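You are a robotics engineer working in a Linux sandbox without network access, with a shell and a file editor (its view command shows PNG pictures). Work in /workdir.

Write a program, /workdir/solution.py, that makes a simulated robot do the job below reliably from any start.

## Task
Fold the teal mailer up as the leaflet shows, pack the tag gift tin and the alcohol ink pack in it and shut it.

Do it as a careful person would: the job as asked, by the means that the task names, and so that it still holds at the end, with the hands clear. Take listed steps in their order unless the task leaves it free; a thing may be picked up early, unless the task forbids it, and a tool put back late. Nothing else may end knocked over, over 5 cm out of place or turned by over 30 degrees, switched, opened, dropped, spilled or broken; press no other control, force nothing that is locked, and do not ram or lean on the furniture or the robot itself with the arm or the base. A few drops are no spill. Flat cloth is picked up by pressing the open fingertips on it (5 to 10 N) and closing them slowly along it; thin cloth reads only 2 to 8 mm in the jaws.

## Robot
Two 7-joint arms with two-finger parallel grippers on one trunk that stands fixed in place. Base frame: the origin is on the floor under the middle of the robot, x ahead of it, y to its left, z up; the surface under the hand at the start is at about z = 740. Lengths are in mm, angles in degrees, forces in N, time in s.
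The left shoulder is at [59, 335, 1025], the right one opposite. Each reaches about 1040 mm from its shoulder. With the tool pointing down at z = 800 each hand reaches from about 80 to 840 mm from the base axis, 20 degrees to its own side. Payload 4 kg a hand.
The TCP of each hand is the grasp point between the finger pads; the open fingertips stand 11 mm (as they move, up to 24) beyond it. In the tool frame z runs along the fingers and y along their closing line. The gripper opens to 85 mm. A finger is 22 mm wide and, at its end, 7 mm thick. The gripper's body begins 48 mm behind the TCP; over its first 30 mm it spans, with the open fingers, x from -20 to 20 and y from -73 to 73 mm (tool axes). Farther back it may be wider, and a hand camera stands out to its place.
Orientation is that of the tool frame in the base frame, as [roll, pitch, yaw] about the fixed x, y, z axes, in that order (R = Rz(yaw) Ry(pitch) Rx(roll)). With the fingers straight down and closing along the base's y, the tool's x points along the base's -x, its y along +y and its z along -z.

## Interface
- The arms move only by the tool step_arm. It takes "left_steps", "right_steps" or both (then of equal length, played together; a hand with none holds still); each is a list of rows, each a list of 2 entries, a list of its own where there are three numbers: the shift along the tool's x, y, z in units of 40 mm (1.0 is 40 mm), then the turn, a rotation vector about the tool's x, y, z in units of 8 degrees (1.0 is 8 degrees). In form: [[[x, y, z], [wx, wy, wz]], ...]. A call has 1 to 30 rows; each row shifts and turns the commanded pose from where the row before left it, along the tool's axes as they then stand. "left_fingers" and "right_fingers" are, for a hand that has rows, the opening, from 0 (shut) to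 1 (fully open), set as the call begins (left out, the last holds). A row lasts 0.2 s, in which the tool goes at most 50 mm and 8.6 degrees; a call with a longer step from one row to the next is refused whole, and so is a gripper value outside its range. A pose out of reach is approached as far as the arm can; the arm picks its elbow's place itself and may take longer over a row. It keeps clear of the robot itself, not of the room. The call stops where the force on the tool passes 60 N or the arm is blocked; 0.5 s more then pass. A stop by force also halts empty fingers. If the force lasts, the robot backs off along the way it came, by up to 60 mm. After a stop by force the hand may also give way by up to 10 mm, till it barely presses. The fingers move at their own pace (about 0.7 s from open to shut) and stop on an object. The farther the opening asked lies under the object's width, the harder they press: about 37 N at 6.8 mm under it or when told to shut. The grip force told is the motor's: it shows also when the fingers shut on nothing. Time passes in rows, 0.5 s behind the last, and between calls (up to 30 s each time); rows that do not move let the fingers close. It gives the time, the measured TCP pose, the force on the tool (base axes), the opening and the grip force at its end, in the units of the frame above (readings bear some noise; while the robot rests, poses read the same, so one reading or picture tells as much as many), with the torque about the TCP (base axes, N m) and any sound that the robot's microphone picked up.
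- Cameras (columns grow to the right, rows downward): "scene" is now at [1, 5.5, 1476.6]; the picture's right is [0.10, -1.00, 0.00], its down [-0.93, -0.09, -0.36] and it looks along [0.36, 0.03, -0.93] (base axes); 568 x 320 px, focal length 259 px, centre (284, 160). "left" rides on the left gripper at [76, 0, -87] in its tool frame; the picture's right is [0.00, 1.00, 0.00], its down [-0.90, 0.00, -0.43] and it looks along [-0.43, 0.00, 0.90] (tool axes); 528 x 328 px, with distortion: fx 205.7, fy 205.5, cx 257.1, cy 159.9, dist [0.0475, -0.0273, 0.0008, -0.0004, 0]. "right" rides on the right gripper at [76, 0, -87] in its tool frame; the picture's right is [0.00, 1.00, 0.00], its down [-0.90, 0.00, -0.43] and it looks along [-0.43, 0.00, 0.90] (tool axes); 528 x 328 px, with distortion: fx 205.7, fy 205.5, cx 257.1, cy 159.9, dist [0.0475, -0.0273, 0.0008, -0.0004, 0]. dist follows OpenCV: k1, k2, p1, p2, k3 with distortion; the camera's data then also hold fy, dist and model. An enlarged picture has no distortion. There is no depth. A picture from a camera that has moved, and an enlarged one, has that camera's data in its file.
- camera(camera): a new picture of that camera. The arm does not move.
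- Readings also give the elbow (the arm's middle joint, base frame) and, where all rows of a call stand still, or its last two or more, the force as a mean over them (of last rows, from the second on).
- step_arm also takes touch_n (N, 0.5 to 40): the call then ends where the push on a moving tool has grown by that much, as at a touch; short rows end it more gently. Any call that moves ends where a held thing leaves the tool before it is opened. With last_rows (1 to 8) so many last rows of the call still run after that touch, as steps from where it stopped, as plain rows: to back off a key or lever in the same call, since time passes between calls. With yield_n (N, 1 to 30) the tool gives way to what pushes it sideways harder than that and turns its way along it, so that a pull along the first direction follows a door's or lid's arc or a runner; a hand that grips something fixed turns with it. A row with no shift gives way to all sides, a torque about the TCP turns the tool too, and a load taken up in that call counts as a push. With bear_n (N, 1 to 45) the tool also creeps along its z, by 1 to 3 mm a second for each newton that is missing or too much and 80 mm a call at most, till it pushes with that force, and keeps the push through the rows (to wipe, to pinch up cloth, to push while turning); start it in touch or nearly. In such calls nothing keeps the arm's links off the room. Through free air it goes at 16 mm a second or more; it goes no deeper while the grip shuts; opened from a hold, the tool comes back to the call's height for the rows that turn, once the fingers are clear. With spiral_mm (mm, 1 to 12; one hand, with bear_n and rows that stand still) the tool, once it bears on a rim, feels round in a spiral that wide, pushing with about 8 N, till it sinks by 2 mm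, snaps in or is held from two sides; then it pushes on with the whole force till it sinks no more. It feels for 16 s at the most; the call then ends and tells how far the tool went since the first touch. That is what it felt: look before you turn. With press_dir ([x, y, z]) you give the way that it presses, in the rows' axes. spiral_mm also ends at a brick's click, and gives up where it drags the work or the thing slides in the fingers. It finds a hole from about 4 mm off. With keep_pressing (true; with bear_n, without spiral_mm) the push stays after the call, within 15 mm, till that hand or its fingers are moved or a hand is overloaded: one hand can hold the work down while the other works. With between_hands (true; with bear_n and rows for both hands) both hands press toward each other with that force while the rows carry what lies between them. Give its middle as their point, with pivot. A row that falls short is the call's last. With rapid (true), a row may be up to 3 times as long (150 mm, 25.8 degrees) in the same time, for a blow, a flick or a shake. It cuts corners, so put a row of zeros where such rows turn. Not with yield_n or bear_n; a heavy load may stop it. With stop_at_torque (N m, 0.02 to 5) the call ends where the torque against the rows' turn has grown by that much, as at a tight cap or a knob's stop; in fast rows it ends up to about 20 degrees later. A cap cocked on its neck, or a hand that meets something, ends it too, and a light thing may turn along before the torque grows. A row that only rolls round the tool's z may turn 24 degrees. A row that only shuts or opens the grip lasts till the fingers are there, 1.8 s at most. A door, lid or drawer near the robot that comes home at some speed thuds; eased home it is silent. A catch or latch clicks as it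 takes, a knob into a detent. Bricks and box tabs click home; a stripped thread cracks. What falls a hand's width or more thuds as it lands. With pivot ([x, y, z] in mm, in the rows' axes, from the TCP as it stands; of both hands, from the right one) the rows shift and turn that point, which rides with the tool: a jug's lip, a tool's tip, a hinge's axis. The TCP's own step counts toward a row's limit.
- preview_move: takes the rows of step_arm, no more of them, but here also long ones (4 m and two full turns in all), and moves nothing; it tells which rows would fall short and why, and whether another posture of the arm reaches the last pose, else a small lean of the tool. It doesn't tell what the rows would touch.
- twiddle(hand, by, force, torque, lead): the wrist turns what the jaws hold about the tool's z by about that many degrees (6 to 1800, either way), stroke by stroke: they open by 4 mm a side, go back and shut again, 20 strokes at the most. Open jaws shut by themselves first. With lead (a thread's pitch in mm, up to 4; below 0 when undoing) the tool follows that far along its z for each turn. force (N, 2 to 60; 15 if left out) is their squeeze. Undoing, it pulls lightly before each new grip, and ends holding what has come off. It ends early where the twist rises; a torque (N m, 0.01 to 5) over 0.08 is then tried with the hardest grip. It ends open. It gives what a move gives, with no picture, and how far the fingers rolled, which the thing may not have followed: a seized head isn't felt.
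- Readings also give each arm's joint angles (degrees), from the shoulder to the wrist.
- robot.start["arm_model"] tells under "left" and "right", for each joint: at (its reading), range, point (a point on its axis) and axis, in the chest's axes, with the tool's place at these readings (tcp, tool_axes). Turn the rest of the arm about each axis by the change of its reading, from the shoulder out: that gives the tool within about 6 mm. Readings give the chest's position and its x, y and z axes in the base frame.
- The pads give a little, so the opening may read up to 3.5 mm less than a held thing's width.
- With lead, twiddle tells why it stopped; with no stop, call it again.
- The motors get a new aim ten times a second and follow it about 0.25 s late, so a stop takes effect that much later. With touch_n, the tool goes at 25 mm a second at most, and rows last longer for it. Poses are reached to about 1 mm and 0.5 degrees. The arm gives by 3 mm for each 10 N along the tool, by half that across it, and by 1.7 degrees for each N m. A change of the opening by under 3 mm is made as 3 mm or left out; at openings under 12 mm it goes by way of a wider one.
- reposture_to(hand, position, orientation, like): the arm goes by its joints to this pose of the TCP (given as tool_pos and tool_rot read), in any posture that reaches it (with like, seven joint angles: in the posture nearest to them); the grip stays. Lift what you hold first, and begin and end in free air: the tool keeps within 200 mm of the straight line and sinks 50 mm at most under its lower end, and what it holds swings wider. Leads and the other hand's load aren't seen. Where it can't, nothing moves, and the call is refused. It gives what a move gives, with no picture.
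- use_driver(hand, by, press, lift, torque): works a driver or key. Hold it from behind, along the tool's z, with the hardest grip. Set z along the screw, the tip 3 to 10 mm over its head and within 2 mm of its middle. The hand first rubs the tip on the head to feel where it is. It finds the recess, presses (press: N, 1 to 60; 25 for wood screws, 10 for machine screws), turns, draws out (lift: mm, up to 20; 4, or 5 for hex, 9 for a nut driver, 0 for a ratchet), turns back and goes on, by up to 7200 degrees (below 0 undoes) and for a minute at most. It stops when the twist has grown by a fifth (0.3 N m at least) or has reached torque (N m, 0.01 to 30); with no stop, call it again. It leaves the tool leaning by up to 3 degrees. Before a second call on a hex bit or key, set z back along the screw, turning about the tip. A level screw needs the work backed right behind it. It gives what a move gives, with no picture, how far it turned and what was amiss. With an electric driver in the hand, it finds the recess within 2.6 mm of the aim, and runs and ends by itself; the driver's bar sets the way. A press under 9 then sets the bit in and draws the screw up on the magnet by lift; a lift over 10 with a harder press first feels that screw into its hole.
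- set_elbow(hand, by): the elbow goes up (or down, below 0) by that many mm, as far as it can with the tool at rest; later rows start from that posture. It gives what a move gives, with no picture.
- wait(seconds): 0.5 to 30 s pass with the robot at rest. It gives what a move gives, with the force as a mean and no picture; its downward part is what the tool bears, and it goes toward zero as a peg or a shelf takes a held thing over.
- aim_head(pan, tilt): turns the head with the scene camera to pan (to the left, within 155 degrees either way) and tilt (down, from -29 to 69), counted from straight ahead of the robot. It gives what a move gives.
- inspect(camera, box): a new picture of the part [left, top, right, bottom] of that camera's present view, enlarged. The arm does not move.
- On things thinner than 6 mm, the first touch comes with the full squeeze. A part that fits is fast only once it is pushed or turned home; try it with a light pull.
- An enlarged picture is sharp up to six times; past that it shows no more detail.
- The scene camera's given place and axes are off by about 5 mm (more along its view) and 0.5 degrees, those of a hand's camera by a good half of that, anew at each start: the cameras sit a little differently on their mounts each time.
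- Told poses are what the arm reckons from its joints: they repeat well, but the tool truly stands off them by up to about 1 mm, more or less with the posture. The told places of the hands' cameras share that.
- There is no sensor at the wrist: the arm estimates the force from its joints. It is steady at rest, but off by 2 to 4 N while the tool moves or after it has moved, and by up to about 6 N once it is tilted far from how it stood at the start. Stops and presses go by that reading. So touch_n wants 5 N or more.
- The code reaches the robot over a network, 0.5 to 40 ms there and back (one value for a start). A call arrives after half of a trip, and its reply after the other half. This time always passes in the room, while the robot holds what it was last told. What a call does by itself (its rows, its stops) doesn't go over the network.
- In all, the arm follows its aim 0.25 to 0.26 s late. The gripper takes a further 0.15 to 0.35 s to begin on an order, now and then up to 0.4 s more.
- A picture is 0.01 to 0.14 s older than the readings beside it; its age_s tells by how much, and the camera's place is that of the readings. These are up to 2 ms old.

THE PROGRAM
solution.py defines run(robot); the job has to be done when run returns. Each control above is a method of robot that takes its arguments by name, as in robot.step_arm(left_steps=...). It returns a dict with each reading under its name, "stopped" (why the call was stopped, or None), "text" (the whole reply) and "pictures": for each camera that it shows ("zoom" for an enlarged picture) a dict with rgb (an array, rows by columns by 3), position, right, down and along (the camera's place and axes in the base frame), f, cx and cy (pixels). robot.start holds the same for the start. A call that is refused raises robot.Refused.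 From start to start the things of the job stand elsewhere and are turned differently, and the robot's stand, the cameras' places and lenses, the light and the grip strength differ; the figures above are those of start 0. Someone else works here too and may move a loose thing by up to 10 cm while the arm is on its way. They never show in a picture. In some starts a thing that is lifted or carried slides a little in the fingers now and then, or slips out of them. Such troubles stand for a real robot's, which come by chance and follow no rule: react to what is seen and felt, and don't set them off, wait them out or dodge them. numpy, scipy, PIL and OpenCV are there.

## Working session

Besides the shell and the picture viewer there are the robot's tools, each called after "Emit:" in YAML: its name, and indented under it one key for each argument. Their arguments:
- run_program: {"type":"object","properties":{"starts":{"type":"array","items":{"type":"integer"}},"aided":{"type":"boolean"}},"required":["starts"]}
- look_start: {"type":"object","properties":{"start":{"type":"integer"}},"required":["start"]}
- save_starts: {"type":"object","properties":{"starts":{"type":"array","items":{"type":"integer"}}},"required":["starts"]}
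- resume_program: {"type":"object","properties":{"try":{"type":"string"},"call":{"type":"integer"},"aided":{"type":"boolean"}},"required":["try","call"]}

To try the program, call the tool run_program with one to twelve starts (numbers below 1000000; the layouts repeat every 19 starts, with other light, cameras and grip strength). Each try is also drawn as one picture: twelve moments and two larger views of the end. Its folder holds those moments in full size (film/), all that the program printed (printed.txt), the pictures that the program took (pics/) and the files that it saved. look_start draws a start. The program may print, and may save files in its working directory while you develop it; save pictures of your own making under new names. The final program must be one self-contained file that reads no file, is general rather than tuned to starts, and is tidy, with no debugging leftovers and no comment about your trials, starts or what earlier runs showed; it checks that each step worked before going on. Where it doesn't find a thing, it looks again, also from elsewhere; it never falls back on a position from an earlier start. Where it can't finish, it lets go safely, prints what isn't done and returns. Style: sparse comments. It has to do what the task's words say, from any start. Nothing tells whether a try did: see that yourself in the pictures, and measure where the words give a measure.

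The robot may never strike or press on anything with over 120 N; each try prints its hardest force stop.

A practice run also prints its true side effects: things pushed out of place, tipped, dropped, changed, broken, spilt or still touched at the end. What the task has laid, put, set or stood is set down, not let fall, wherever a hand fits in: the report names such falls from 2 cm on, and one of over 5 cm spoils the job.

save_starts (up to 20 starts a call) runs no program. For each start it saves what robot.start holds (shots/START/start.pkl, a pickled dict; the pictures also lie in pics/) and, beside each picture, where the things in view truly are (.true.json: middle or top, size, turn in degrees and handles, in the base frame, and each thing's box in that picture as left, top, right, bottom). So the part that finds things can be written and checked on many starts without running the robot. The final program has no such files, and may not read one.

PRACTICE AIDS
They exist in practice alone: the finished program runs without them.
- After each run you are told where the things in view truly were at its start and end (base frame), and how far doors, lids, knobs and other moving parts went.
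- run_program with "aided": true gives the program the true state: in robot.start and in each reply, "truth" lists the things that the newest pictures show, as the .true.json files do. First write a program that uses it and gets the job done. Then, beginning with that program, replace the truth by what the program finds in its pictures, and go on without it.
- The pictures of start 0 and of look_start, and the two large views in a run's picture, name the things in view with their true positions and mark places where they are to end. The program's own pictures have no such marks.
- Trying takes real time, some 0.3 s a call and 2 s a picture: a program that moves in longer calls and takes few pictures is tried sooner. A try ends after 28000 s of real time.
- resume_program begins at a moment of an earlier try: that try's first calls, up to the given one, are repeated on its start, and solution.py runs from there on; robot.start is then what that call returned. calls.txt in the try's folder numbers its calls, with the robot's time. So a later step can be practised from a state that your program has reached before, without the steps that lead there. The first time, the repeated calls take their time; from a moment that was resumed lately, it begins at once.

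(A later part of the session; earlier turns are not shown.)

Emit:
run_program:
  starts: [1,4,6,7,8,9,11,12]
  aided: true

```text
start 1: the program ran to its end; ended at 793 s after 515 calls; force stops 0; side effects: none; picture: runs/080_start1/film.png
truly, at the start (base frame, mm): teal mailer middle [476.0, -12.0, 741.0], turned -135.0 degrees; tag gift tin middle [508.0, 356.0, 748.0], turned 76.0 degrees; teal mailer inside top [478.0, -15.0, 743.0], turned -135.0 degrees; alcohol ink pack middle [485.0, -325.0, 754.0], turned -85.0 degrees; teal mailer right lid wing middle [527.0, -216.0, 741.0], turned to 0.0 degrees (shut 90.0, open 0.0); teal mailer right back ear middle [458.0, -157.0, 741.0], turned to 0.0 degrees (shut 90.0, open 0.0); teal mailer lid middle [603.0, -140.0, 741.0], turned to -0.0 degrees (shut 90.0, open 0.0); teal mailer back wall middle [540.0, -77.0, 741.0], turned to -0.0 degrees (shut 90.0, open 0.0); teal mailer right outer wall middle [385.0, -103.0, 741.0], turned to -0.0 degrees (shut 90.0, open 0.0); teal mailer tuck flap middle [664.0, -201.0, 741.0], turned to -0.0 degrees (shut 90.0, open 0.0); teal mailer right wall top middle [358.0, -130.0, 741.0], turned to 0.0 degrees (shut 90.0, open 0.0); teal mailer right inner wall middle [332.0, -156.0, 741.0], turned to 0.0 degrees (shut 90.0, open 0.0); teal mailer left front ear middle [494.0, 132.0, 741.0], turned to -0.0 degrees (shut 90.0, open 0.0); teal mailer left lid wing middle [679.0, -64.0, 741.0], turned to 0.0 degrees (shut 90.0, open 0.0); teal mailer left inner wall middle [619.0, 131.0, 741.0], turned to 0.0 degrees (shut 90.0, open 0.0); teal mailer left wall top middle [593.0, 105.0, 741.0], turned to 0.0 degrees (shut 90.0, open 0.0)
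truly, at the end (base frame, mm): teal mailer middle [481.0, 3.0, 741.0], turned -90.0 degrees; teal mailer left wall top middle [481.0, 93.0, 811.0], turned to 84.5 degrees (shut 90.0, open 0.0); teal mailer right wall top middle [480.0, -87.0, 811.0], turned to 85.6 degrees (shut 90.0, open 0.0); teal mailer left outer wall middle [481.0, 97.0, 776.0], turned to 89.7 degrees (shut 90.0, open 0.0); teal mailer left front ear middle [450.0, 94.0, 775.0], turned to 89.5 degrees (shut 90.0, open 0.0); teal mailer right outer wall middle [480.0, -90.0, 776.0], turned to 89.7 degrees (shut 90.0, open 0.0); teal mailer left lid wing middle [483.0, 86.0, 783.0], turned to 88.2 degrees (shut 90.0, open 0.0); teal mailer right front ear middle [448.0, -87.0, 775.0], turned to 89.5 degrees (shut 90.0, open 0.0); teal mailer right lid wing middle [482.0, -80.0, 783.0], turned to 88.2 degrees (shut 90.0, open 0.0); teal mailer left inner wall middle [481.0, 90.0, 777.0], turned to 95.8 degrees (shut 90.0, open 0.0); teal mailer right inner wall middle [480.0, -84.0, 777.0], turned to 94.7 degrees (shut 90.0, open 0.0); teal mailer lid middle [481.0, 3.0, 809.0], turned to 91.5 degrees (shut 90.0, open 0.0); teal mailer tuck flap middle [427.0, 4.0, 776.0], turned to 88.1 degrees (shut 90.0, open 0.0); teal mailer front wall middle [424.0, 4.0, 776.0], turned to 89.8 degrees (shut 90.0, open 0.0); teal mailer back wall middle [537.0, 3.0, 776.0], turned to 90.5 degrees (shut 90.0, open 0.0)
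truly, parts that move: teal mailer right lid wing turns from 90 (shut) to 0 (open) degrees: 0 at the start, -0.6 to 94 on the way, 88.2 at the end; teal mailer right back ear turns from 90 (shut) to 0 (open) degrees: 0 at the start, -46.1 to 145 on the way, 89.5 at the end; teal mailer lid turns from 90 (shut) to 0 (open) degrees: -0 at the start, -8.9 to 91.5 on the way, 91.5 at the end; teal mailer back wall turns from 90 (shut) to 0 (open) degrees: -0 at the start, -0 to 152.7 on the way, 90.5 at the end; teal mailer right outer wall turns from 90 (shut) to 0 (open) degrees: -0 at the start, -0.9 to 90.4 on the way, 89.7 at the end; teal mailer tuck flap turns from 90 (shut) to 0 (open) degrees: -0 at the start, -0 to 112.5 on the way, 88.1 at the end; teal mailer right wall top turns from 90 (shut) to 0 (open) degrees: 0 at the start, -0.4 to 89.5 on the way, 85.6 at the end; teal mailer right inner wall turns from 90 (shut) to 0 (open) degrees: 0 at the start, 0 to 154.3 on the way, 94.7 at the end

start 4: the program ran to its end; ended at 745 s after 487 calls; force stops 0; side effects: none; picture: runs/080_start4/film.png
truly, at the start (base frame, mm): teal mailer middle [493.0, -87.0, 741.0], turned -30.0 degrees; tag gift tin middle [460.0, 277.0, 748.0], turned -22.0 degrees; teal mailer inside top [495.0, -83.0, 743.0], turned -30.0 degrees; alcohol ink pack middle [404.0, -349.0, 754.0], turned -136.0 degrees; teal mailer right front ear middle [548.0, -222.0, 741.0], turned to -0.0 degrees (shut 90.0, open 0.0); teal mailer left lid wing middle [491.0, 123.0, 741.0], turned to 0.0 degrees (shut 90.0, open 0.0); teal mailer tuck flap middle [627.0, 144.0, 741.0], turned to -0.0 degrees (shut 90.0, open 0.0); teal mailer lid middle [584.0, 70.0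, 741.0], turned to -0.0 degrees (shut 90.0, open 0.0); teal mailer front wall middle [448.0, -165.0, 741.0], turned to 0.0 degrees (shut 90.0, open 0.0); teal mailer left back ear middle [439.0, 49.0, 741.0], turned to 0.0 degrees (shut 90.0, open 0.0); teal mailer right wall top middle [637.0, -170.0, 741.0], turned to 0.0 degrees (shut 90.0, open 0.0); teal mailer right outer wall middle [604.0, -151.0, 741.0], turned to -0.0 degrees (shut 90.0, open 0.0); teal mailer right inner wall middle [669.0, -188.0, 741.0], turned to 0.0 degrees (shut 90.0, open 0.0); teal mailer back wall middle [539.0, -8.0, 741.0], turned to -0.0 degrees (shut 90.0, open 0.0); teal mailer right lid wing middle [677.0, 16.0, 741.0], turned to 0.0 degrees (shut 90.0, open 0.0); teal mailer left outer wall middle [383.0, -22.0, 741.0], turned to -0.0 degrees (shut 90.0, open 0.0)
truly, at the end (base frame, mm): teal mailer middle [481.0, 3.0, 741.0], turned -92.0 degrees; teal mailer right wall top middle [477.0, -87.0, 811.0], turned to 85.6 degrees (shut 90.0, open 0.0); teal mailer left wall top middle [484.0, 93.0, 811.0], turned to 84.4 degrees (shut 90.0, open 0.0); teal mailer right outer wall middle [477.0, -91.0, 776.0], turned to 89.6 degrees (shut 90.0, open 0.0); teal mailer left outer wall middle [484.0, 96.0, 776.0], turned to 89.7 degrees (shut 90.0, open 0.0); teal mailer right lid wing middle [480.0, -80.0, 783.0], turned to 88.5 degrees (shut 90.0, open 0.0); teal mailer left lid wing middle [486.0, 85.0, 783.0], turned to 88.5 degrees (shut 90.0, open 0.0); teal mailer right inner wall middle [478.0, -84.0, 777.0], turned to 94.4 degrees (shut 90.0, open 0.0); teal mailer left inner wall middle [484.0, 89.0, 777.0], turned to 95.6 degrees (shut 90.0, open 0.0); teal mailer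 lid middle [482.0, 3.0, 809.0], turned to 91.5 degrees (shut 90.0, open 0.0); teal mailer tuck flap middle [427.0, 5.0, 776.0], turned to 88.1 degrees (shut 90.0, open 0.0); teal mailer front wall middle [424.0, 5.0, 776.0], turned to 89.9 degrees (shut 90.0, open 0.0); teal mailer back wall middle [537.0, 1.0, 776.0], turned to 90.3 degrees (shut 90.0, open 0.0)
truly, parts that move: teal mailer right front ear turns from 90 (shut) to 0 (open) degrees: -0 at the start, -37.8 to 147.8 on the way, 89.5 at the end; teal mailer left lid wing turns from 90 (shut) to 0 (open) degrees: 0 at the start, 0 to 94.4 on the way, 88.5 at the end; teal mailer tuck flap turns from 90 (shut) to 0 (open) degrees: -0 at the start, -0.2 to 110.6 on the way, 88.1 at the end; teal mailer lid turns from 90 (shut) to 0 (open) degrees: -0 at the start, -6.9 to 91.5 on the way, 91.5 at the end; teal mailer front wall turns from 90 (shut) to 0 (open) degrees: 0 at the start, 0 to 149.5 on the way, 89.9 at the end; teal mailer left back ear turns from 90 (shut) to 0 (open) degrees: 0 at the start, -37.1 to 144.5 on the way, 89.5 at the end; teal mailer right wall top turns from 90 (shut) to 0 (open) degrees: 0 at the start, -0.5 to 88.8 on the way, 85.6 at the end; teal mailer right outer wall turns from 90 (shut) to 0 (open) degrees: -0 at the start, -0.2 to 90.4 on the way, 89.6 at the end

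start 6: the program ran to its end; ended at 799 s after 532 calls; force stops 0; side effects: none; picture: runs/080_start6/film.png
truly, at the start (base frame, mm): teal mailer middle [455.0, 28.0, 741.0], turned 154.0 degrees; tag gift tin middle [332.0, 317.0, 748.0], turned 175.0 degrees; teal mailer inside top [453.0, 24.0, 743.0], turned 154.0 degrees; alcohol ink pack middle [437.0, -321.0, 754.0], turned 22.0 degrees; teal mailer left lid wing middle [471.0, -181.0, 741.0], turned to 0.0 degrees (shut 90.0, open 0.0); teal mailer left back ear middle [518.0, -104.0, 741.0], turned to 0.0 degrees (shut 90.0, open 0.0); teal mailer lid middle [374.0, -134.0, 741.0], turned to -0.0 degrees (shut 90.0, open 0.0); teal mailer left outer wall middle [569.0, -29.0, 741.0], turned to -0.0 degrees (shut 90.0, open 0.0); teal mailer left wall top middle [603.0, -46.0, 741.0], turned to 0.0 degrees (shut 90.0, open 0.0); teal mailer back wall middle [414.0, -54.0, 741.0], turned to -0.0 degrees (shut 90.0, open 0.0); teal mailer left inner wall middle [637.0, -62.0, 741.0], turned to 0.0 degrees (shut 90.0, open 0.0); teal mailer right front ear middle [392.0, 160.0, 741.0], turned to -0.0 degrees (shut 90.0, open 0.0); teal mailer tuck flap middle [336.0, -210.0, 741.0], turned to -0.0 degrees (shut 90.0, open 0.0); teal mailer front wall middle [495.0, 109.0, 741.0], turned to 0.0 degrees (shut 90.0, open 0.0); teal mailer right outer wall middle [340.0, 85.0, 741.0], turned to -0.0 degrees (shut 90.0, open 0.0); teal mailer right wall top middle [306.0, 102.0, 741.0], turned to 0.0 degrees (shut 90.0, open 0.0)
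truly, at the end (base frame, mm): teal mailer middle [475.0, -3.0, 741.0], turned -92.0 degrees; teal mailer right wall top middle [471.0, -93.0, 811.0], turned to 85.9 degrees (shut 90.0, open 0.0); teal mailer left wall top middle [478.0, 87.0, 811.0], turned to 84.6 degrees (shut 90.0, open 0.0); teal mailer right outer wall middle [471.0, -97.0, 776.0], turned to 89.7 degrees (shut 90.0, open 0.0); teal mailer right lid wing middle [474.0, -86.0, 783.0], turned to 88.1 degrees (shut 90.0, open 0.0); teal mailer right front ear middle [440.0, -92.0, 775.0], turned to 89.5 degrees (shut 90.0, open 0.0); teal mailer right inner wall middle [472.0, -90.0, 777.0], turned to 94.5 degrees (shut 90.0, open 0.0); teal mailer left outer wall middle [478.0, 90.0, 776.0], turned to 89.7 degrees (shut 90.0, open 0.0); teal mailer left lid wing middle [480.0, 79.0, 783.0], turned to 88.1 degrees (shut 90.0, open 0.0); teal mailer left inner wall middle [478.0, 83.0, 777.0], turned to 95.7 degrees (shut 90.0, open 0.0); teal mailer lid middle [476.0, -3.0, 809.0], turned to 91.5 degrees (shut 90.0, open 0.0); teal mailer tuck flap middle [421.0, -1.0, 776.0], turned to 88.1 degrees (shut 90.0, open 0.0); teal mailer front wall middle [418.0, -1.0, 776.0], turned to 89.9 degrees (shut 90.0, open 0.0); teal mailer back wall middle [531.0, -5.0, 776.0], turned to 90.5 degrees (shut 90.0, open 0.0)
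truly, parts that move: teal mailer left lid wing turns from 90 (shut) to 0 (open) degrees: 0 at the start, -0.1 to 94 on the way, 88.1 at the end; teal mailer left back ear turns from 90 (shut) to 0 (open) degrees: 0 at the start, -33.7 to 144.3 on the way, 89.5 at the end; teal mailer lid turns from 90 (shut) to 0 (open) degrees: -0 at the start, -9.6 to 91.5 on the way, 91.5 at the end; teal mailer left outer wall turns from 90 (shut) to 0 (open) degrees: -0 at the start, -2.1 to 90.5 on the way, 89.7 at the end; teal mailer left wall top turns from 90 (shut) to 0 (open) degrees: 0 at the start, -0.5 to 89.4 on the way, 84.6 at the end; teal mailer back wall turns from 90 (shut) to 0 (open) degrees: -0 at the start, -0 to 149.6 on the way, 90.5 at the end; teal mailer left inner wall turns from 90 (shut) to 0 (open) degrees: 0 at the start, 0 to 154.3 on the way, 95.7 at the end; teal mailer right front ear turns from 90 (shut) to 0 (open) degrees: -0 at the start, -45.5 to 147.8 on the way, 89.5 at the end

start 7: the program ran to its end; ended at 643 s after 415 calls; force stops 0; side effects: none; picture: runs/080_start7/film.png
truly, at the start (base frame, mm): teal mailer middle [414.0, -1.0, 741.0], turned -135.0 degrees; tag gift tin middle [366.0, 387.0, 748.0], turned 106.0 degrees; teal mailer inside top [417.0, -4.0, 743.0], turned -135.0 degrees; alcohol ink pack middle [348.0, -377.0, 754.0], turned 85.0 degrees; teal mailer left front ear middle [431.0, 144.0, 741.0], turned to -0.0 degrees (shut 90.0, open 0.0); teal mailer left inner wall middle [557.0, 143.0, 741.0], turned to 0.0 degrees (shut 90.0, open 0.0); teal mailer right back ear middle [397.0, -146.0, 741.0], turned to 0.0 degrees (shut 90.0, open 0.0); teal mailer left wall top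 middle [531.0, 117.0, 741.0], turned to 0.0 degrees (shut 90.0, open 0.0); teal mailer right lid wing middle [467.0, -205.0, 741.0], turned to 0.0 degrees (shut 90.0, open 0.0); teal mailer back wall middle [479.0, -65.0, 741.0], turned to -0.0 degrees (shut 90.0, open 0.0); teal mailer left outer wall middle [504.0, 90.0, 741.0], turned to -0.0 degrees (shut 90.0, open 0.0); teal mailer lid middle [542.0, -128.0, 741.0], turned to -0.0 degrees (shut 90.0, open 0.0); teal mailer right outer wall middle [324.0, -92.0, 741.0], turned to -0.0 degrees (shut 90.0, open 0.0); teal mailer right wall top middle [297.0, -119.0, 741.0], turned to 0.0 degrees (shut 90.0, open 0.0); teal mailer right inner wall middle [271.0, -146.0, 741.0], turned to 0.0 degrees (shut 90.0, open 0.0); teal mailer tuck flap middle [603.0, -188.0, 741.0], turned to -0.0 degrees (shut 90.0, open 0.0)
truly, at the end (base frame, mm): teal mailer middle [472.0, 2.0, 741.0], turned -90.0 degrees; tag gift tin middle [366.0, 387.0, 748.0], turned 106.0 degrees; teal mailer inside top [476.0, 2.0, 743.0], turned -90.0 degrees; alcohol ink pack middle [348.0, -377.0, 754.0], turned 85.0 degrees; teal mailer left lid wing middle [530.0, 110.0, 865.0], turned to 0.5 degrees (shut 90.0, open 0.0); teal mailer right lid wing middle [531.0, -106.0, 865.0], turned to 1.0 degrees (shut 90.0, open 0.0); teal mailer left wall top middle [471.0, 92.0, 811.0], turned to 87.8 degrees (shut 90.0, open 0.0); teal mailer right wall top middle [472.0, -89.0, 811.0], turned to 88.0 degrees (shut 90.0, open 0.0); teal mailer tuck flap middle [533.0, 2.0, 951.0], turned to -0.2 degrees (shut 90.0, open 0.0); teal mailer left outer wall middle [471.0, 95.0, 776.0], turned to 89.6 degrees (shut 90.0, open 0.0); teal mailer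 right outer wall middle [472.0, -92.0, 776.0], turned to 89.6 degrees (shut 90.0, open 0.0); teal mailer left inner wall middle [471.0, 88.0, 777.0], turned to 91.6 degrees (shut 90.0, open 0.0); teal mailer right inner wall middle [472.0, -85.0, 777.0], turned to 91.4 degrees (shut 90.0, open 0.0); teal mailer left back ear middle [503.0, 92.0, 775.0], turned to 89.5 degrees (shut 90.0, open 0.0); teal mailer right back ear middle [504.0, -88.0, 775.0], turned to 89.5 degrees (shut 90.0, open 0.0); teal mailer lid middle [531.0, 2.0, 865.0], turned to -0.5 degrees (shut 90.0, open 0.0)
truly, parts that move: teal mailer left front ear turns from 90 (shut) to 0 (open) degrees: -0 at the start, -40.8 to 147.2 on the way, 89.5 at the end; teal mailer left inner wall turns from 90 (shut) to 0 (open) degrees: 0 at the start, 0 to 154.3 on the way, 91.6 at the end; teal mailer right back ear turns from 90 (shut) to 0 (open) degrees: 0 at the start, -34.6 to 144.9 on the way, 89.5 at the end; teal mailer left wall top turns from 90 (shut) to 0 (open) degrees: 0 at the start, -0.7 to 88.7 on the way, 87.8 at the end; teal mailer right lid wing turns from 90 (shut) to 0 (open) degrees: 0 at the start, 0 to 6.6 on the way, 1 at the end; teal mailer back wall turns from 90 (shut) to 0 (open) degrees: -0 at the start, -0 to 149.8 on the way, 89.1 at the end; teal mailer left outer wall turns from 90 (shut) to 0 (open) degrees: -0 at the start, -3.3 to 90.5 on the way, 89.6 at the end; teal mailer lid turns from 90 (shut) to 0 (open) degrees: -0 at the start, -10.7 to 13.6 on the way, -0.5 at the end
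Not done: packing the alcohol ink pack, packing the tag gift tin, the wings, shutting the lid (stopped in row 7 (right hand): the arm was blocked (upper arm on something outside); the commanded pose is now the measured one).

start 8: the program ran to its end; ended at 704 s after 453 calls; force stops 0; side effects: none; picture: runs/080_start8/film.png
truly, at the start (base frame, mm): teal mailer middle [404.0, 59.0, 741.0], turned -55.0 degrees; tag gift tin middle [352.0, 383.0, 748.0], turned 142.0 degrees; teal mailer inside top [408.0, 61.0, 743.0], turned -55.0 degrees; alcohol ink pack middle [450.0, -270.0, 754.0], turned -167.0 degrees; teal mailer left lid wing middle [490.0, 251.0, 741.0], turned to 0.0 degrees (shut 90.0, open 0.0); teal mailer right inner wall middle [521.0, -107.0, 741.0], turned to 0.0 degrees (shut 90.0, open 0.0); teal mailer left back ear middle [412.0, 205.0, 741.0], turned to 0.0 degrees (shut 90.0, open 0.0); teal mailer right wall top middle [500.0, -77.0, 741.0], turned to 0.0 degrees (shut 90.0, open 0.0); teal mailer right outer wall middle [478.0, -46.0, 741.0], turned to -0.0 degrees (shut 90.0, open 0.0); teal mailer right front ear middle [397.0, -87.0, 741.0], turned to -0.0 degrees (shut 90.0, open 0.0); teal mailer lid middle [552.0, 163.0, 741.0], turned to -0.0 degrees (shut 90.0, open 0.0); teal mailer back wall middle [479.0, 111.0, 741.0], turned to -0.0 degrees (shut 90.0, open 0.0); teal mailer left wall top middle [309.0, 195.0, 741.0], turned to 0.0 degrees (shut 90.0, open 0.0); teal mailer tuck flap middle [622.0, 212.0, 741.0], turned to -0.0 degrees (shut 90.0, open 0.0); teal mailer left outer wall middle [331.0, 164.0, 741.0], turned to -0.0 degrees (shut 90.0, open 0.0); teal mailer left inner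 wall middle [288.0, 225.0, 741.0], turned to 0.0 degrees (shut 90.0, open 0.0)
truly, at the end (base frame, mm): teal mailer middle [480.0, 4.0, 741.0], turned -93.0 degrees; teal mailer left wall top middle [485.0, 94.0, 811.0], turned to 84.9 degrees (shut 90.0, open 0.0); teal mailer right wall top middle [475.0, -86.0, 811.0], turned to 86.3 degrees (shut 90.0, open 0.0); teal mailer left outer wall middle [485.0, 97.0, 776.0], turned to 89.6 degrees (shut 90.0, open 0.0); teal mailer left lid wing middle [487.0, 86.0, 783.0], turned to 88.9 degrees (shut 90.0, open 0.0); teal mailer right outer wall middle [474.0, -89.0, 776.0], turned to 89.6 degrees (shut 90.0, open 0.0); teal mailer left inner wall middle [485.0, 90.0, 777.0], turned to 94.8 degrees (shut 90.0, open 0.0); teal mailer right lid wing middle [477.0, -79.0, 783.0], turned to 88.7 degrees (shut 90.0, open 0.0); teal mailer right inner wall middle [475.0, -83.0, 777.0], turned to 93.5 degrees (shut 90.0, open 0.0); teal mailer lid middle [481.0, 4.0, 809.0], turned to 91.5 degrees (shut 90.0, open 0.0); teal mailer tuck flap middle [426.0, 7.0, 776.0], turned to 88.1 degrees (shut 90.0, open 0.0); teal mailer front wall middle [423.0, 7.0, 776.0], turned to 89.8 degrees (shut 90.0, open 0.0); teal mailer back wall middle [536.0, 1.0, 776.0], turned to 90.4 degrees (shut 90.0, open 0.0)
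truly, parts that move: teal mailer left lid wing turns from 90 (shut) to 0 (open) degrees: 0 at the start, 0 to 96.2 on the way, 88.9 at the end; teal mailer right inner wall turns from 90 (shut) to 0 (open) degrees: 0 at the start, 0 to 154.3 on the way, 93.5 at the end; teal mailer left back ear turns from 90 (shut) to 0 (open) degrees: 0 at the start, -33.3 to 145.1 on the way, 89.5 at the end; teal mailer right wall top turns from 90 (shut) to 0 (open) degrees: 0 at the start, -0.3 to 89.5 on the way, 86.3 at the end; teal mailer right outer wall turns from 90 (shut) to 0 (open) degrees: -0 at the start, -0.5 to 90.4 on the way, 89.6 at the end; teal mailer right front ear turns from 90 (shut) to 0 (open) degrees: -0 at the start, -42.7 to 148.1 on the way, 89.5 at the end; teal mailer lid turns from 90 (shut) to 0 (open) degrees: -0 at the start, -7.7 to 91.5 on the way, 91.5 at the end; teal mailer back wall turns from 90 (shut) to 0 (open) degrees: -0 at the start, -0 to 149.5 on the way, 90.4 at the end

start 9: the program ran to its end; ended at 763 s after 512 calls; force stops 0; side effects: none; picture: runs/080_start9/film.png
truly, at the start (base frame, mm): teal mailer middle [510.0, 47.0, 741.0], turned -51.0 degrees; tag gift tin middle [492.0, 387.0, 748.0], turned 127.0 degrees; teal mailer inside top [513.0, 50.0, 743.0], turned -51.0 degrees; alcohol ink pack middle [495.0, -405.0, 754.0], turned -34.0 degrees; teal mailer right front ear middle [514.0, -98.0, 741.0], turned to -0.0 degrees (shut 90.0, open 0.0); teal mailer right inner wall middle [639.0, -109.0, 741.0], turned to 0.0 degrees (shut 90.0, open 0.0); teal mailer right wall top middle [615.0, -81.0, 741.0], turned to 0.0 degrees (shut 90.0, open 0.0); teal mailer right outer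 wall middle [591.0, -51.0, 741.0], turned to -0.0 degrees (shut 90.0, open 0.0); teal mailer left back ear middle [506.0, 193.0, 741.0], turned to 0.0 degrees (shut 90.0, open 0.0); teal mailer front wall middle [440.0, -10.0, 741.0], turned to 0.0 degrees (shut 90.0, open 0.0); teal mailer left lid wing middle [581.0, 245.0, 741.0], turned to 0.0 degrees (shut 90.0, open 0.0); teal mailer left wall top middle [405.0, 176.0, 741.0], turned to 0.0 degrees (shut 90.0, open 0.0); teal mailer left inner wall middle [381.0, 204.0, 741.0], turned to 0.0 degrees (shut 90.0, open 0.0); teal mailer left outer wall middle [429.0, 146.0, 741.0], turned to -0.0 degrees (shut 90.0, open 0.0); teal mailer back wall middle [580.0, 105.0, 741.0], turned to -0.0 degrees (shut 90.0, open 0.0); teal mailer lid middle [649.0, 162.0, 741.0], turned to -0.0 degrees (shut 90.0, open 0.0)
truly, at the end (base frame, mm): teal mailer middle [520.0, 9.0, 741.0], turned -91.0 degrees; teal mailer left wall top middle [521.0, 99.0, 811.0], turned to 84.4 degrees (shut 90.0, open 0.0); teal mailer right wall top middle [519.0, -81.0, 811.0], turned to 85.1 degrees (shut 90.0, open 0.0); teal mailer left outer wall middle [521.0, 102.0, 776.0], turned to 89.6 degrees (shut 90.0, open 0.0); teal mailer left lid wing middle [523.0, 91.0, 783.0], turned to 88.9 degrees (shut 90.0, open 0.0); teal mailer left inner wall middle [521.0, 95.0, 777.0], turned to 95.2 degrees (shut 90.0, open 0.0); teal mailer right outer wall middle [519.0, -85.0, 776.0], turned to 89.6 degrees (shut 90.0, open 0.0); teal mailer right lid wing middle [521.0, -74.0, 783.0], turned to 88.5 degrees (shut 90.0, open 0.0); teal mailer right inner wall middle [519.0, -78.0, 777.0], turned to 94.9 degrees (shut 90.0, open 0.0);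 teal mailer lid middle [521.0, 9.0, 809.0], turned to 91.5 degrees (shut 90.0, open 0.0); teal mailer front wall middle [463.0, 10.0, 776.0], turned to 90.0 degrees (shut 90.0, open 0.0); teal mailer tuck flap middle [466.0, 9.0, 776.0], turned to 88.1 degrees (shut 90.0, open 0.0); teal mailer back wall middle [576.0, 8.0, 776.0], turned to 90.4 degrees (shut 90.0, open 0.0)
truly, parts that move: teal mailer right front ear turns from 90 (shut) to 0 (open) degrees: -0 at the start, -46 to 148.7 on the way, 89.5 at the end; teal mailer right inner wall turns from 90 (shut) to 0 (open) degrees: 0 at the start, 0 to 154.3 on the way, 94.9 at the end; teal mailer right wall top turns from 90 (shut) to 0 (open) degrees: 0 at the start, -0.4 to 88.3 on the way, 85.1 at the end; teal mailer right outer wall turns from 90 (shut) to 0 (open) degrees: -0 at the start, -2.5 to 90.4 on the way, 89.6 at the end; teal mailer left back ear turns from 90 (shut) to 0 (open) degrees: 0 at the start, -29.6 to 144.9 on the way, 89.5 at the end; teal mailer front wall turns from 90 (shut) to 0 (open) degrees: 0 at the start, 0 to 151.5 on the way, 90 at the end; teal mailer left lid wing turns from 90 (shut) to 0 (open) degrees: 0 at the start, 0 to 97.3 on the way, 88.9 at the end; teal mailer left wall top turns from 90 (shut) to 0 (open) degrees: 0 at the start, -0.6 to 88.7 on the way, 84.4 at the end

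start 11: the program ran to its end; ended at 491 s after 325 calls; force stops 0; side effects: none; picture: runs/080_start11/film.png
truly, at the start (base frame, mm): teal mailer middle [475.0, 105.0, 741.0], turned -61.0 degrees; tag gift tin middle [412.0, 453.0, 748.0], turned -84.0 degrees; teal mailer inside top [479.0, 107.0, 743.0], turned -61.0 degrees; alcohol ink pack middle [415.0, -292.0, 754.0], turned 117.0 degrees; teal mailer left lid wing middle [580.0, 287.0, 741.0], turned to 0.0 degrees (shut 90.0, open 0.0); teal mailer left back ear middle [497.0, 249.0, 741.0], turned to 0.0 degrees (shut 90.0, open 0.0); teal mailer lid middle [633.0, 193.0, 741.0], turned to -0.0 degrees (shut 90.0, open 0.0); teal mailer left wall top middle [394.0, 250.0, 741.0], turned to 0.0 degrees (shut 90.0, open 0.0); teal mailer right front ear middle [453.0, -39.0, 741.0], turned to -0.0 degrees (shut 90.0, open 0.0); teal mailer left outer wall middle [413.0, 217.0, 741.0], turned to -0.0 degrees (shut 90.0, open 0.0); teal mailer left inner wall middle [376.0, 282.0, 741.0], turned to 0.0 degrees (shut 90.0, open 0.0); teal mailer back wall middle [555.0, 150.0, 741.0], turned to -0.0 degrees (shut 90.0, open 0.0); teal mailer tuck flap middle [707.0, 235.0, 741.0], turned to -0.0 degrees (shut 90.0, open 0.0); teal mailer right wall top middle [556.0, -40.0, 741.0], turned to 0.0 degrees (shut 90.0, open 0.0); teal mailer right outer wall middle [538.0, -7.0, 741.0], turned to -0.0 degrees (shut 90.0, open 0.0); teal mailer right inner wall middle [574.0, -72.0, 741.0], turned to 0.0 degrees (shut 90.0, open 0.0)
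truly, at the end (base frame, mm): teal mailer middle [465.0, 0.0, 741.0], turned -88.0 degrees; tag gift tin middle [412.0, 453.0, 748.0], turned -84.0 degrees; teal mailer inside top [469.0, 0.0, 743.0], turned -88.0 degrees; alcohol ink pack middle [418.0, -340.0, 754.0], turned 180.0 degrees; teal mailer left lid wing middle [523.0, 109.0, 865.0], turned to -0.1 degrees (shut 90.0, open 0.0); teal mailer right lid wing middle [528.0, -106.0, 865.0], turned to 1.1 degrees (shut 90.0, open 0.0); teal mailer left inner wall middle [460.0, 203.0, 742.0], turned to 0.2 degrees (shut 90.0, open 0.0); teal mailer right inner wall middle [471.0, -203.0, 742.0], turned to 0.1 degrees (shut 90.0, open 0.0); teal mailer left wall top middle [461.0, 166.0, 742.0], turned to -0.2 degrees (shut 90.0, open 0.0); teal mailer right wall top middle [470.0, -166.0, 742.0], turned to -0.1 degrees (shut 90.0, open 0.0); teal mailer tuck flap middle [529.0, 2.0, 951.0], turned to 0.3 degrees (shut 90.0, open 0.0); teal mailer right front ear middle [435.0, -93.0, 775.0], turned to 85.4 degrees (shut 90.0, open 0.0); teal mailer left front ear middle [430.0, 91.0, 775.0], turned to 85.4 degrees (shut 90.0, open 0.0); teal mailer left back ear middle [495.0, 94.0, 775.0], turned to 83.4 degrees (shut 90.0, open 0.0); teal mailer right back ear middle [500.0, -92.0, 775.0], turned to 83.2 degrees (shut 90.0, open 0.0); teal mailer left outer wall middle [462.0, 128.0, 742.0], turned to 0.2 degrees (shut 90.0, open 0.0)
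truly, parts that move: teal mailer left lid wing turns from 90 (shut) to 0 (open) degrees: 0 at the start, -0.1 to 0 on the way, -0.1 at the end; teal mailer left back ear turns from 90 (shut) to 0 (open) degrees: 0 at the start, -37.3 to 144.5 on the way, 83.4 at the end; teal mailer lid turns from 90 (shut) to 0 (open) degrees: -0 at the start, -7 to 13.8 on the way, -1 at the end; teal mailer left wall top turns from 90 (shut) to 0 (open) degrees: 0 at the start, -0.6 to 0.8 on the way, -0.2 at the end; teal mailer right front ear turns from 90 (shut) to 0 (open) degrees: -0 at the start, -38.5 to 147.9 on the way, 85.4 at the end; teal mailer left outer wall turns from 90 (shut) to 0 (open) degrees: -0 at the start, -2.5 to 0.7 on the way, 0.2 at the end; teal mailer left inner wall turns from 90 (shut) to 0 (open) degrees: 0 at the start, 0 to 1.1 on the way, 0.2 at the end; teal mailer back wall turns from 90 (shut) to 0 (open) degrees: -0 at the start, -0 to 150.5 on the way, 88.5 at the end
Not done: the left ears, the right side, the left side, packing the alcohol ink pack, packing the tag gift tin, the wings, shutting the lid (the left front ear is not between the fingers).

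start 12: the program ran to its end; ended at 755 s after 499 calls; force stops 0; side effects: none; picture: runs/080_start12/film.png
truly, at the start (base frame, mm): teal mailer middle [391.0, 36.0, 741.0], turned -118.0 degrees; tag gift tin middle [443.0, 395.0, 748.0], turned 111.0 degrees; teal mailer inside top [395.0, 34.0, 743.0], turned -118.0 degrees; alcohol ink pack middle [393.0, -314.0, 754.0], turned 53.0 degrees; teal mailer right lid wing middle [499.0, -144.0, 741.0], turned to 0.0 degrees (shut 90.0, open 0.0); teal mailer lid middle [550.0, -49.0, 741.0], turned to -0.0 degrees (shut 90.0, open 0.0); teal mailer tuck flap middle [626.0, -90.0, 741.0], turned to -0.0 degrees (shut 90.0, open 0.0); teal mailer right back ear middle [416.0, -108.0, 741.0], turned to 0.0 degrees (shut 90.0, open 0.0); teal mailer back wall middle [472.0, -7.0, 741.0], turned to -0.0 degrees (shut 90.0, open 0.0); teal mailer left lid wing middle [601.0, 45.0, 741.0], turned to 0.0 degrees (shut 90.0, open 0.0); teal mailer right outer wall middle [331.0, -76.0, 741.0], turned to -0.0 degrees (shut 90.0, open 0.0); teal mailer left inner wall middle [488.0, 215.0, 741.0], turned to 0.0 degrees (shut 90.0, open 0.0); teal mailer right wall top middle [313.0, -110.0, 741.0], turned to 0.0 degrees (shut 90.0, open 0.0); teal mailer right inner wall middle [295.0, -143.0, 741.0], turned to 0.0 degrees (shut 90.0, open 0.0); mailer leaflet middle [792.0, 3.0, 873.0], turned -79.0 degrees; teal mailer left wall top middle [470.0, 182.0, 741.0], turned to 0.0 degrees (shut 90.0, open 0.0)
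truly, at the end (base frame, mm): teal mailer middle [469.0, 10.0, 741.0], turned -91.0 degrees; teal mailer left wall top middle [470.0, 100.0, 811.0], turned to 85.1 degrees (shut 90.0, open 0.0); teal mailer right wall top middle [469.0, -80.0, 811.0], turned to 86.6 degrees (shut 90.0, open 0.0); teal mailer left outer wall middle [470.0, 103.0, 776.0], turned to 89.6 degrees (shut 90.0, open 0.0); teal mailer left lid wing middle [472.0, 92.0, 783.0], turned to 88.8 degrees (shut 90.0, open 0.0); teal mailer left inner wall middle [470.0, 96.0, 777.0], turned to 94.6 degrees (shut 90.0, open 0.0); teal mailer right outer wall middle [468.0, -84.0, 776.0], turned to 89.6 degrees (shut 90.0, open 0.0); teal mailer right lid wing middle [470.0, -73.0, 783.0], turned to 88.7 degrees (shut 90.0, open 0.0); teal mailer right front ear middle [437.0, -80.0, 775.0], turned to 89.5 degrees (shut 90.0, open 0.0); teal mailer right inner wall middle [469.0, -77.0, 777.0], turned to 93.2 degrees (shut 90.0, open 0.0); teal mailer lid middle [470.0, 10.0, 808.0], turned to 91.5 degrees (shut 90.0, open 0.0); teal mailer front wall middle [413.0, 10.0, 776.0], turned to 89.6 degrees (shut 90.0, open 0.0); teal mailer tuck flap middle [416.0, 10.0, 775.0], turned to 88.1 degrees (shut 90.0, open 0.0); teal mailer back wall middle [525.0, 9.0, 776.0], turned to 90.7 degrees (shut 90.0, open 0.0)
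truly, parts that move: teal mailer right lid wing turns from 90 (shut) to 0 (open) degrees: 0 at the start, -0.3 to 93.4 on the way, 88.7 at the end; teal mailer lid turns from 90 (shut) to 0 (open) degrees: -0 at the start, -9 to 91.5 on the way, 91.5 at the end; teal mailer tuck flap turns from 90 (shut) to 0 (open) degrees: -0 at the start, -1 to 112.6 on the way, 88.1 at the end; teal mailer right back ear turns from 90 (shut) to 0 (open) degrees: 0 at the start, -39.1 to 144.6 on the way, 89.5 at the end; teal mailer back wall turns from 90 (shut) to 0 (open) degrees: -0 at the start, -0 to 150.9 on the way, 90.7 at the end; teal mailer left lid wing turns from 90 (shut) to 0 (open) degrees: 0 at the start, 0 to 95.7 on the way, 88.8 at the end; teal mailer right outer wall turns from 90 (shut) to 0 (open) degrees: -0 at the start, -1.7 to 90.4 on the way, 89.6 at the end; teal mailer left inner wall turns from 90 (shut) to 0 (open) degrees: 0 at the start, 0 to 154.3 on the way, 94.6 at the end
```

```bash
cd /workdir; dev/lg - "STUCK|TEXT|ELBOW|NEAR|REFUSED|== end"
```

```text
#### 080_start1
 ELBOW t=365.9 left [357. 470.1 1287.9]
 TEXT t=519.4 heard: click, click
 TEXT t=618.6 heard: click, click
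 TEXT t=643.5 stopped in row 2 (right hand): the force on the tool changed by as much as was asked; the commanded pose now lies on the row's line, as far along as the tool got
STUCK the fingers came down on the alcohol ink pack
 ELBOW t=653.4 right [306.8 -474.8 1333.1]
== end t=792.7
#### 080_start11
 ELBOW t=3.7 left [213.9 479. 1386.8]
STUCK the left front ear panel stands at -1 degrees
STUCK the left front ear is not between the fingers
STUCK the left front ear is not between the fingers
STUCK the left front ear is not between the fingers
Not done: the left ears, the right side, the left side, packing the alcohol ink pack, packing the tag gift tin, the wings, shutting the lid (the left front ear is not between the fingers).
#### 080_start12
 ELBOW t=3.5 left [208.9 472. 1392.2]
 ELBOW t=242.4 right [414. -480. 1197.]
 TEXT t=500.9 heard: click, click
 TEXT t=597.6 heard: click, click
== end t=755.2
#### 080_start4
STUCK the tag gift tin is not held
 TEXT t=479.2 heard: click, click
 TEXT t=581.1 heard: click, click
 ELBOW t=600.5 right [206. -491.9 1384.2]
 ELBOW t=602.3 right [231.2 -562. 1331.1]
 ELBOW t=609.1 right [244. -578.2 1311.1]
== end t=744.8
#### 080_start6
 ELBOW t=395.2 left [361. 482. 1277.]
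 TEXT t=546.9 heard: click, click
 TEXT t=646.7 heard: click, click
== end t=798.6
#### 080_start7
 ELBOW t=307.0 left [365. 478.8 1274.1]
 TEXT t=460.1 heard: click, click
 TEXT t=563.9 heard: click, click
 ELBOW t=584.4 right [202.1 -521.9 1371.1]
 TEXT t=584.4 the right upper arm leant on something, up to 36 N
 TEXT t=584.4 stopped in row 6 (right hand): the arm was blocked (upper arm on something outside); the commanded pose is now the measured one
STUCK stopped in row 6 (right hand): the arm was blocked (upper arm on something outside); the commanded pose is now the measured one
 TEXT t=588.3 the right upper arm leant on something, up to 89 N
 TEXT t=588.3 hardest press of base, trunk or arm so far: 87 N
 TEXT t=588.3 stopped in row 6 (right hand): the arm was blocked (upper arm on something outside); the commanded pose is now the measured one
 TEXT t=589.6 hardest press of base, trunk or arm so far: 87 N
 TEXT t=591.9 hardest press of base, trunk or arm so far: 87 N
 TEXT t=596.1 hardest press of base, trunk or arm so far: 87 N
 TEXT t=596.8 hardest press of base, trunk or arm so far: 87 N
 TEXT t=599.9 the right upper arm leant on something, up to 34 N
 TEXT t=599.9 hardest press of base, trunk or arm so far: 87 N
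 TEXT t=599.9 stopped in row 7 (right hand): the arm was blocked (upper arm on something outside); the commanded pose is now the measured one
STUCK stopped in row 7 (right hand): the arm was blocked (upper arm on something outside); the commanded pose is now the measured one
 TEXT t=601.3 hardest press of base, trunk or arm so far: 87 N
 TEXT t=603.8 the right upper arm leant on something, up to 92 N
 TEXT t=603.8 hardest press of base, trunk or arm so far: 90 N
 TEXT t=603.8 stopped in row 6 (right hand): the arm was blocked (upper arm on something outside); the commanded pose is now the measured one
 TEXT t=605.1 hardest press of base, trunk or arm so far: 90 N
 TEXT t=607.0 hardest press of base, trunk or arm so far: 90 N
 TEXT t=611.2 hardest press of base, trunk or arm so far: 90 N
 TEXT t=611.9 hardest press of base, trunk or arm so far: 90 N
 TEXT t=615.0 the right upper arm leant on something, up to 40 N
 TEXT t=615.0 hardest press of base, trunk or arm so far: 90 N
 TEXT t=615.0 stopped in row 7 (right hand): the arm was blocked (upper arm on something outside); the commanded pose is now the measured one
STUCK stopped in row 7 (right hand): the arm was blocked (upper arm on something outside); the commanded pose is now the measured one
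 TEXT t=616.4 hardest press of base, trunk or arm so far: 90 N
 TEXT t=618.9 the right upper arm leant on something, up to 88 N
 TEXT t=618.9 hardest press of base, trunk or arm so far: 90 N
 TEXT t=618.9 stopped in row 6 (right hand): the arm was blocked (upper arm on something outside); the commanded pose is now the measured one
 TEXT t=620.2 hardest press of base, trunk or arm so far: 90 N
 TEXT t=622.5 the right upper arm leant on something, up to 15 N
 TEXT t=622.5 hardest press of base, trunk or arm so far: 90 N
 TEXT t=622.5 stopped in row 3 (right hand): the arm was blocked; the commanded pose is now the measured one
 TEXT t=623.4 the right upper arm leant on something, up to 10 N
 TEXT t=623.4 hardest press of base, trunk or arm so far: 90 N
 TEXT t=627.5 hardest press of base, trunk or arm so far: 90 N
 TEXT t=628.3 hardest press of base, trunk or arm so far: 90 N
 TEXT t=631.5 the right upper arm leant on something, up to 36 N
 TEXT t=631.5 hardest press of base, trunk or arm so far: 90 N
 TEXT t=631.5 stopped in row 7 (right hand): the arm was blocked (upper arm on something outside); the commanded pose is now the measured one
STUCK stopped in row 7 (right hand): the arm was blocked (upper arm on something outside); the commanded pose is now the measured one
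 TEXT t=632.8 hardest press of base, trunk or arm so far: 90 N
 TEXT t=635.3 the right upper arm leant on something, up to 90 N
 TEXT t=635.3 hardest press of base, trunk or arm so far: 90 N
 TEXT t=635.3 stopped in row 6 (right hand): the arm was blocked (upper arm on something outside); the commanded pose is now the measured one
 TEXT t=636.6 hardest press of base, trunk or arm so far: 90 N
 TEXT t=638.6 hardest press of base, trunk or arm so far: 90 N
 TEXT t=642.7 hardest press of base, trunk or arm so far: 90 N
 TEXT t=643.4 hardest press of base, trunk or arm so far: 90 N
Not done: packing the alcohol ink pack, packing the tag gift tin, the wings, shutting the lid (stopped in row 7 (right hand): the arm was blocked (upper arm on something outside); the commanded pose is now the measured one).
#### 080_start8
 TEXT t=442.9 heard: click, click
 TEXT t=546.3 heard: click, click
== end t=704.1
#### 080_start9
 ELBOW t=340.2 left [369.9 470.9 1272.1]
 TEXT t=495.8 heard: click, click
 TEXT t=594.4 heard: click, click
== end t=763.0
```

```bash
cd /workdir; echo S1; grep -A22 "== packing the alc" runs/080_start1/log.txt | cut -c1-200; echo S4; grep -A22 "== clearing" runs/080_start4/log.txt | cut -c1-200;  grep -A32 "== packing the alc" runs/080_start4/log.txt | cut -c1-200; echo S7; grep -B8 -A16 "== packing the alc" runs/080_start7/log.txt | cut -c1-200
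```

```text
S1
== packing the alcohol ink pack t=635.9
   J right [-32  34 -48 103  30  57 150] el [ 255 -460 1374]
  set_elbow t=637.7 1.8 s [1.2 0.4 0.8 0.2 0.  0. ]
   J right [-13  27 -18 104  10  51 168] el [ 243 -377 1401]
  item alcohol ink pack [ 489.  -339.4] 0 err [1.  0.6] 0
  TEXT t=643.5 stopped in row 2 (right hand): the force on the tool changed by as much as was asked; the commanded pose now lies on the row's line, as far along as the tool got
STUCK the fingers came down on the alcohol ink pack
  item alcohol ink pack [ 507.9 -394.8] -1 err [0.9 1.2] 0
   J right [-32  37 -35  99  25  52 164] el [ 270 -467 1363]
  set_elbow t=651.1 1.2 s [-0.  -0.9 -1.3  0.2 -0.  -0.5]
   J right [-28  36 -30  99  21  51 168] el [ 270 -450 1369]
  ELBOW t=653.4 right [ 306.8 -474.8 1333.1]
  grip 54.0 27.6
  grip 54.0 27.6
down 4 t=666.1 | r e[ 0.1 -0.9  1.7] F[-0.5 -2.6  0. ] w54.0 j50,120
down 1 t=667.2 | r e[-0.1 -0.8  1.7] F[ 1.  -0.8  1.4] w54.0 j49,120
down -2 t=668.4 | r e[-0.4 -0.5  4.3] F[-0.2 -2.1  6. ] w54.0 j49,120
  V45 t=680 q0.82 (476 3 -87.1) err 1 1 -0.1
== packing the tag gift tin t=679.7
  item tag gift tin [507.3 358.1] 1 err [-1.7 -1.9] 1
  grip 57.2 28.7
  grip 57.2 28.6
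down 32 t=696.2 | l e[-0.2  1.6  2.9] F[2.3 1.5 1.8] w57.2 j42,45
S4
== clearing the table t=8.5
  V2 t=12 q0.96 (493 -87 -30.3) err 0 0 -0.3
  room for alcohol ink pack 20.0
  room for tag gift tin 0.0
  item tag gift tin [459.6 277.6] 158 err [-0.4  0.6] -0
  grip 48.8 0.0
STUCK the tag gift tin is not held
   J right [-40  28 -71  98  27  75 139] el [ 200 -459 1400]
  set_elbow t=30.4 2.5 s [ 0.3  0.2  0.5 -0.  -0.  -0. ]
   J right [ -7  14 -20  98   5  69 162] el [ 158 -348 1434]
  V3 t=38 q0.96 (493 -87 -30.3) err -0 0 -0.3
  room for alcohol ink pack 20.25
  room for tag gift tin 0.0
  item tag gift tin [408.7 202.9] 157 err [-0.3  0.9] -0
  grip 57.2 22.1
  spot [412. 340. 740.] 0.0 -23.495656470189715
  grip 56.8 22.3
down 1 t=50.2 | l e[-0.2 -0.5 -0.9] F[ 0.8 -0.2 -0.4] w56.8 j20,1
down -2 t=51.3 | l e[ 0.1 -0.2  1.4] F[-0.3 -1.   6.3] w56.8 j20,0
down -5 t=52.5 | l e[ 0.2 -0.1  4.4] F[-1.6 -1.5 12.9] w56.8 j20,0
== turning the blank t=59.3
  V4 t=61 q0.95 (493 -87 -30.3) err -0 0 -0.3
   J left [ 26  31  -6 105   5  45  -5] el [ 255  238 1386]
== packing the alcohol ink pack t=598.4
  ELBOW t=600.5 right [ 206.  -491.9 1384.2]
   J right [-46  32 -66 114  35  58 176] el [ 206 -492 1384]
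  set_elbow t=600.5 0.9 s [ 0.7  0.3  1.8 -0.2  0.2  0. ]
   J right [-45  32 -66 114  35  58 175] el [ 207 -492 1385]
  ELBOW t=602.3 right [ 231.2 -562.  1331.1]
  item alcohol ink pack [ 403.6 -349.5] 43 err [-0.4 -0.5] -1
  grip 54.4 22.1
  ELBOW t=609.1 right [ 244.  -578.2 1311.1]
  grip 54.4 21.8
down 4 t=615.9 | r e[-0.3  1.1  2. ] F[-0.7 -0.4  0.8] w54.4 j59,104
   J right [-34  32 -74  98  32  75 133] el [ 237 -461 1384]
  set_elbow t=621.9 2.3 s [0.1 0.4 1.2 0.1 0.1 0. ]
   J right [ -7  17 -28  99   8  66 157] el [ 177 -351 1428]
  V42 t=628 q0.90 (472 3 -89.7) err 1 -0 -0.7
== packing the tag gift tin t=628.0
  item tag gift tin [414.6 339.7] 0 err [ 1.6 -0.3] 0
  grip 56.8 22.3
  grip 56.8 22.2
down 32 t=644.3 | l e[-0.7  1.6  2.9] F[ 1.2 -0.2  2.6] w56.8 j42,46
  V43 t=652 q0.91 (473 2 -89.9) err 2 -1 -0.9
== the wings t=652.2
  pinch left wing 2.8
  pinch right wing 3.2
  pinch left wing 3.2
  pinch right wing 3.2
 >> 34 t=668.2 BW=91 LIW=92 LLW=93 LWT=88 LID=31 RLW=92 M[-0.5  4.1  1. ] y-90 t0 | l e[-0.3  1.3  3. ] F[ 1.7 -0.6  3.1] | r e[-0.5  0.8  2. ] F[-0.5  1.4  1.5]
   J left [ 76  28  41 123  -3  13 -41] el [ 118  134 1392]
   J right [ 71  28  34 123  12  14 -56] el [ 130 -146 1396]
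 >> 89 t=691.0 FW=90 LLW=88 LID=85 RIW=94 RLW=88 TF=5 M[-0.5  3.1  1. ] y-90 t0 | l e[-0.2  1.1  2.3] F[1.1 0.5 1.8] | r e[0.2 1.7 7.7] F[ 0.3 -1.  14.6]
 >> 52 t=694.6 FW=91 LIW=94 LID=87 TF=43 M[-0.5  5.1  1. ] y-91 t0 | l e[-0.3 -1.1  3. ] F[ 0.6 -5.9  3.7] | r e[0.1 2.4 7.7] F[-0.1  0.7 14. ]
== shutting the lid t=701.0
  V44 t=701 q0.77 (478 2 -91.2) BW=91/91 LID=76/75 TF=22/22 LLW=88/88 LWT=90/86 LIW=90/95 RLW=88/88
S7
  landed [-2.2 -0.1  3.6] -4.0
 >> press t=552.0 LBE=90 LFE=90 LIW=100 LOW=90 LWT=16 M[-0.6 -2.7  1. ] y-91 t0 | l e[0.8 0.  6.9] F[-1.9 -2.3  9.8]
 >> 93 t=558.2 LIW=127 LWT=45 M[-4.6  0.3  1. ] y-90 t0 | l e[0.7 1.  7. ] F[-2.3 -0.6  9.1] | r e[ 4.3  2.4 -0.1] F[ 6.4 -1.4 -2.4]
 >> 95 t=560.6 LIW=109 LWT=69 M[-4.6  0.3  1. ] y-90 t0 | l e[ 1.7  1.3 11.5] F[-1.2 -3.2 20.9] | r e[1.9 2.1 0.9] F[ 3.9 -2.4  0.5]
 >> 96 t=562.3 LIW=112 LWT=67 M[-4.6  0.3  1. ] y-90 t0 | l e[2.1 1.3 5.5] F[1.5 1.4 8.4] | r e[1.2 1.6 0.5] F[ 4.1 -1.8 -0.7]
  TEXT t=563.9 heard: click, click
 >> 98 t=563.9 LIW=100 LWT=80 M[-4.6  0.3  1. ] y-90 t0 | l e[ 1.9  1.3 10.1] F[ 0.4 -1.  16.8] | r e[ 2.3  1.8 -0.1] F[ 4.5 -2.6 -0.9]
  V42 t=581 q0.95 (474 1 -89.6) err 2 -1 0.4 LFE=90/90 LOW=90/90 LWT=90/88
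== packing the alcohol ink pack t=581.1
  ELBOW t=584.4 right [ 202.1 -521.9 1371.1]
  TEXT t=584.4 the right upper arm leant on something, up to 36 N
  TEXT t=584.4 stopped in row 6 (right hand): the arm was blocked (upper arm on something outside); the commanded pose is now the measured one
STUCK stopped in row 6 (right hand): the arm was blocked (upper arm on something outside); the commanded pose is now the measured one
  TEXT t=588.3 the right upper arm leant on something, up to 89 N
  TEXT t=588.3 hardest press of base, trunk or arm so far: 87 N
  TEXT t=588.3 stopped in row 6 (right hand): the arm was blocked (upper arm on something outside); the commanded pose is now the measured one
  TEXT t=589.6 hardest press of base, trunk or arm so far: 87 N
  TEXT t=591.9 hardest press of base, trunk or arm so far: 87 N
   J right [-42  44 -93  97  44  87 166] el [ 267 -531 1332]
  TEXT t=596.1 hardest press of base, trunk or arm so far: 87 N
  reposture 4.2 s
   J right [ -5  14 -17  98   4  68 166] el [ 156 -343 1434]
  TEXT t=596.8 hardest press of base, trunk or arm so far: 87 N
  TEXT t=599.9 the right upper arm leant on something, up to 34 N
  TEXT t=599.9 hardest press of base, trunk or arm so far: 87 N
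```

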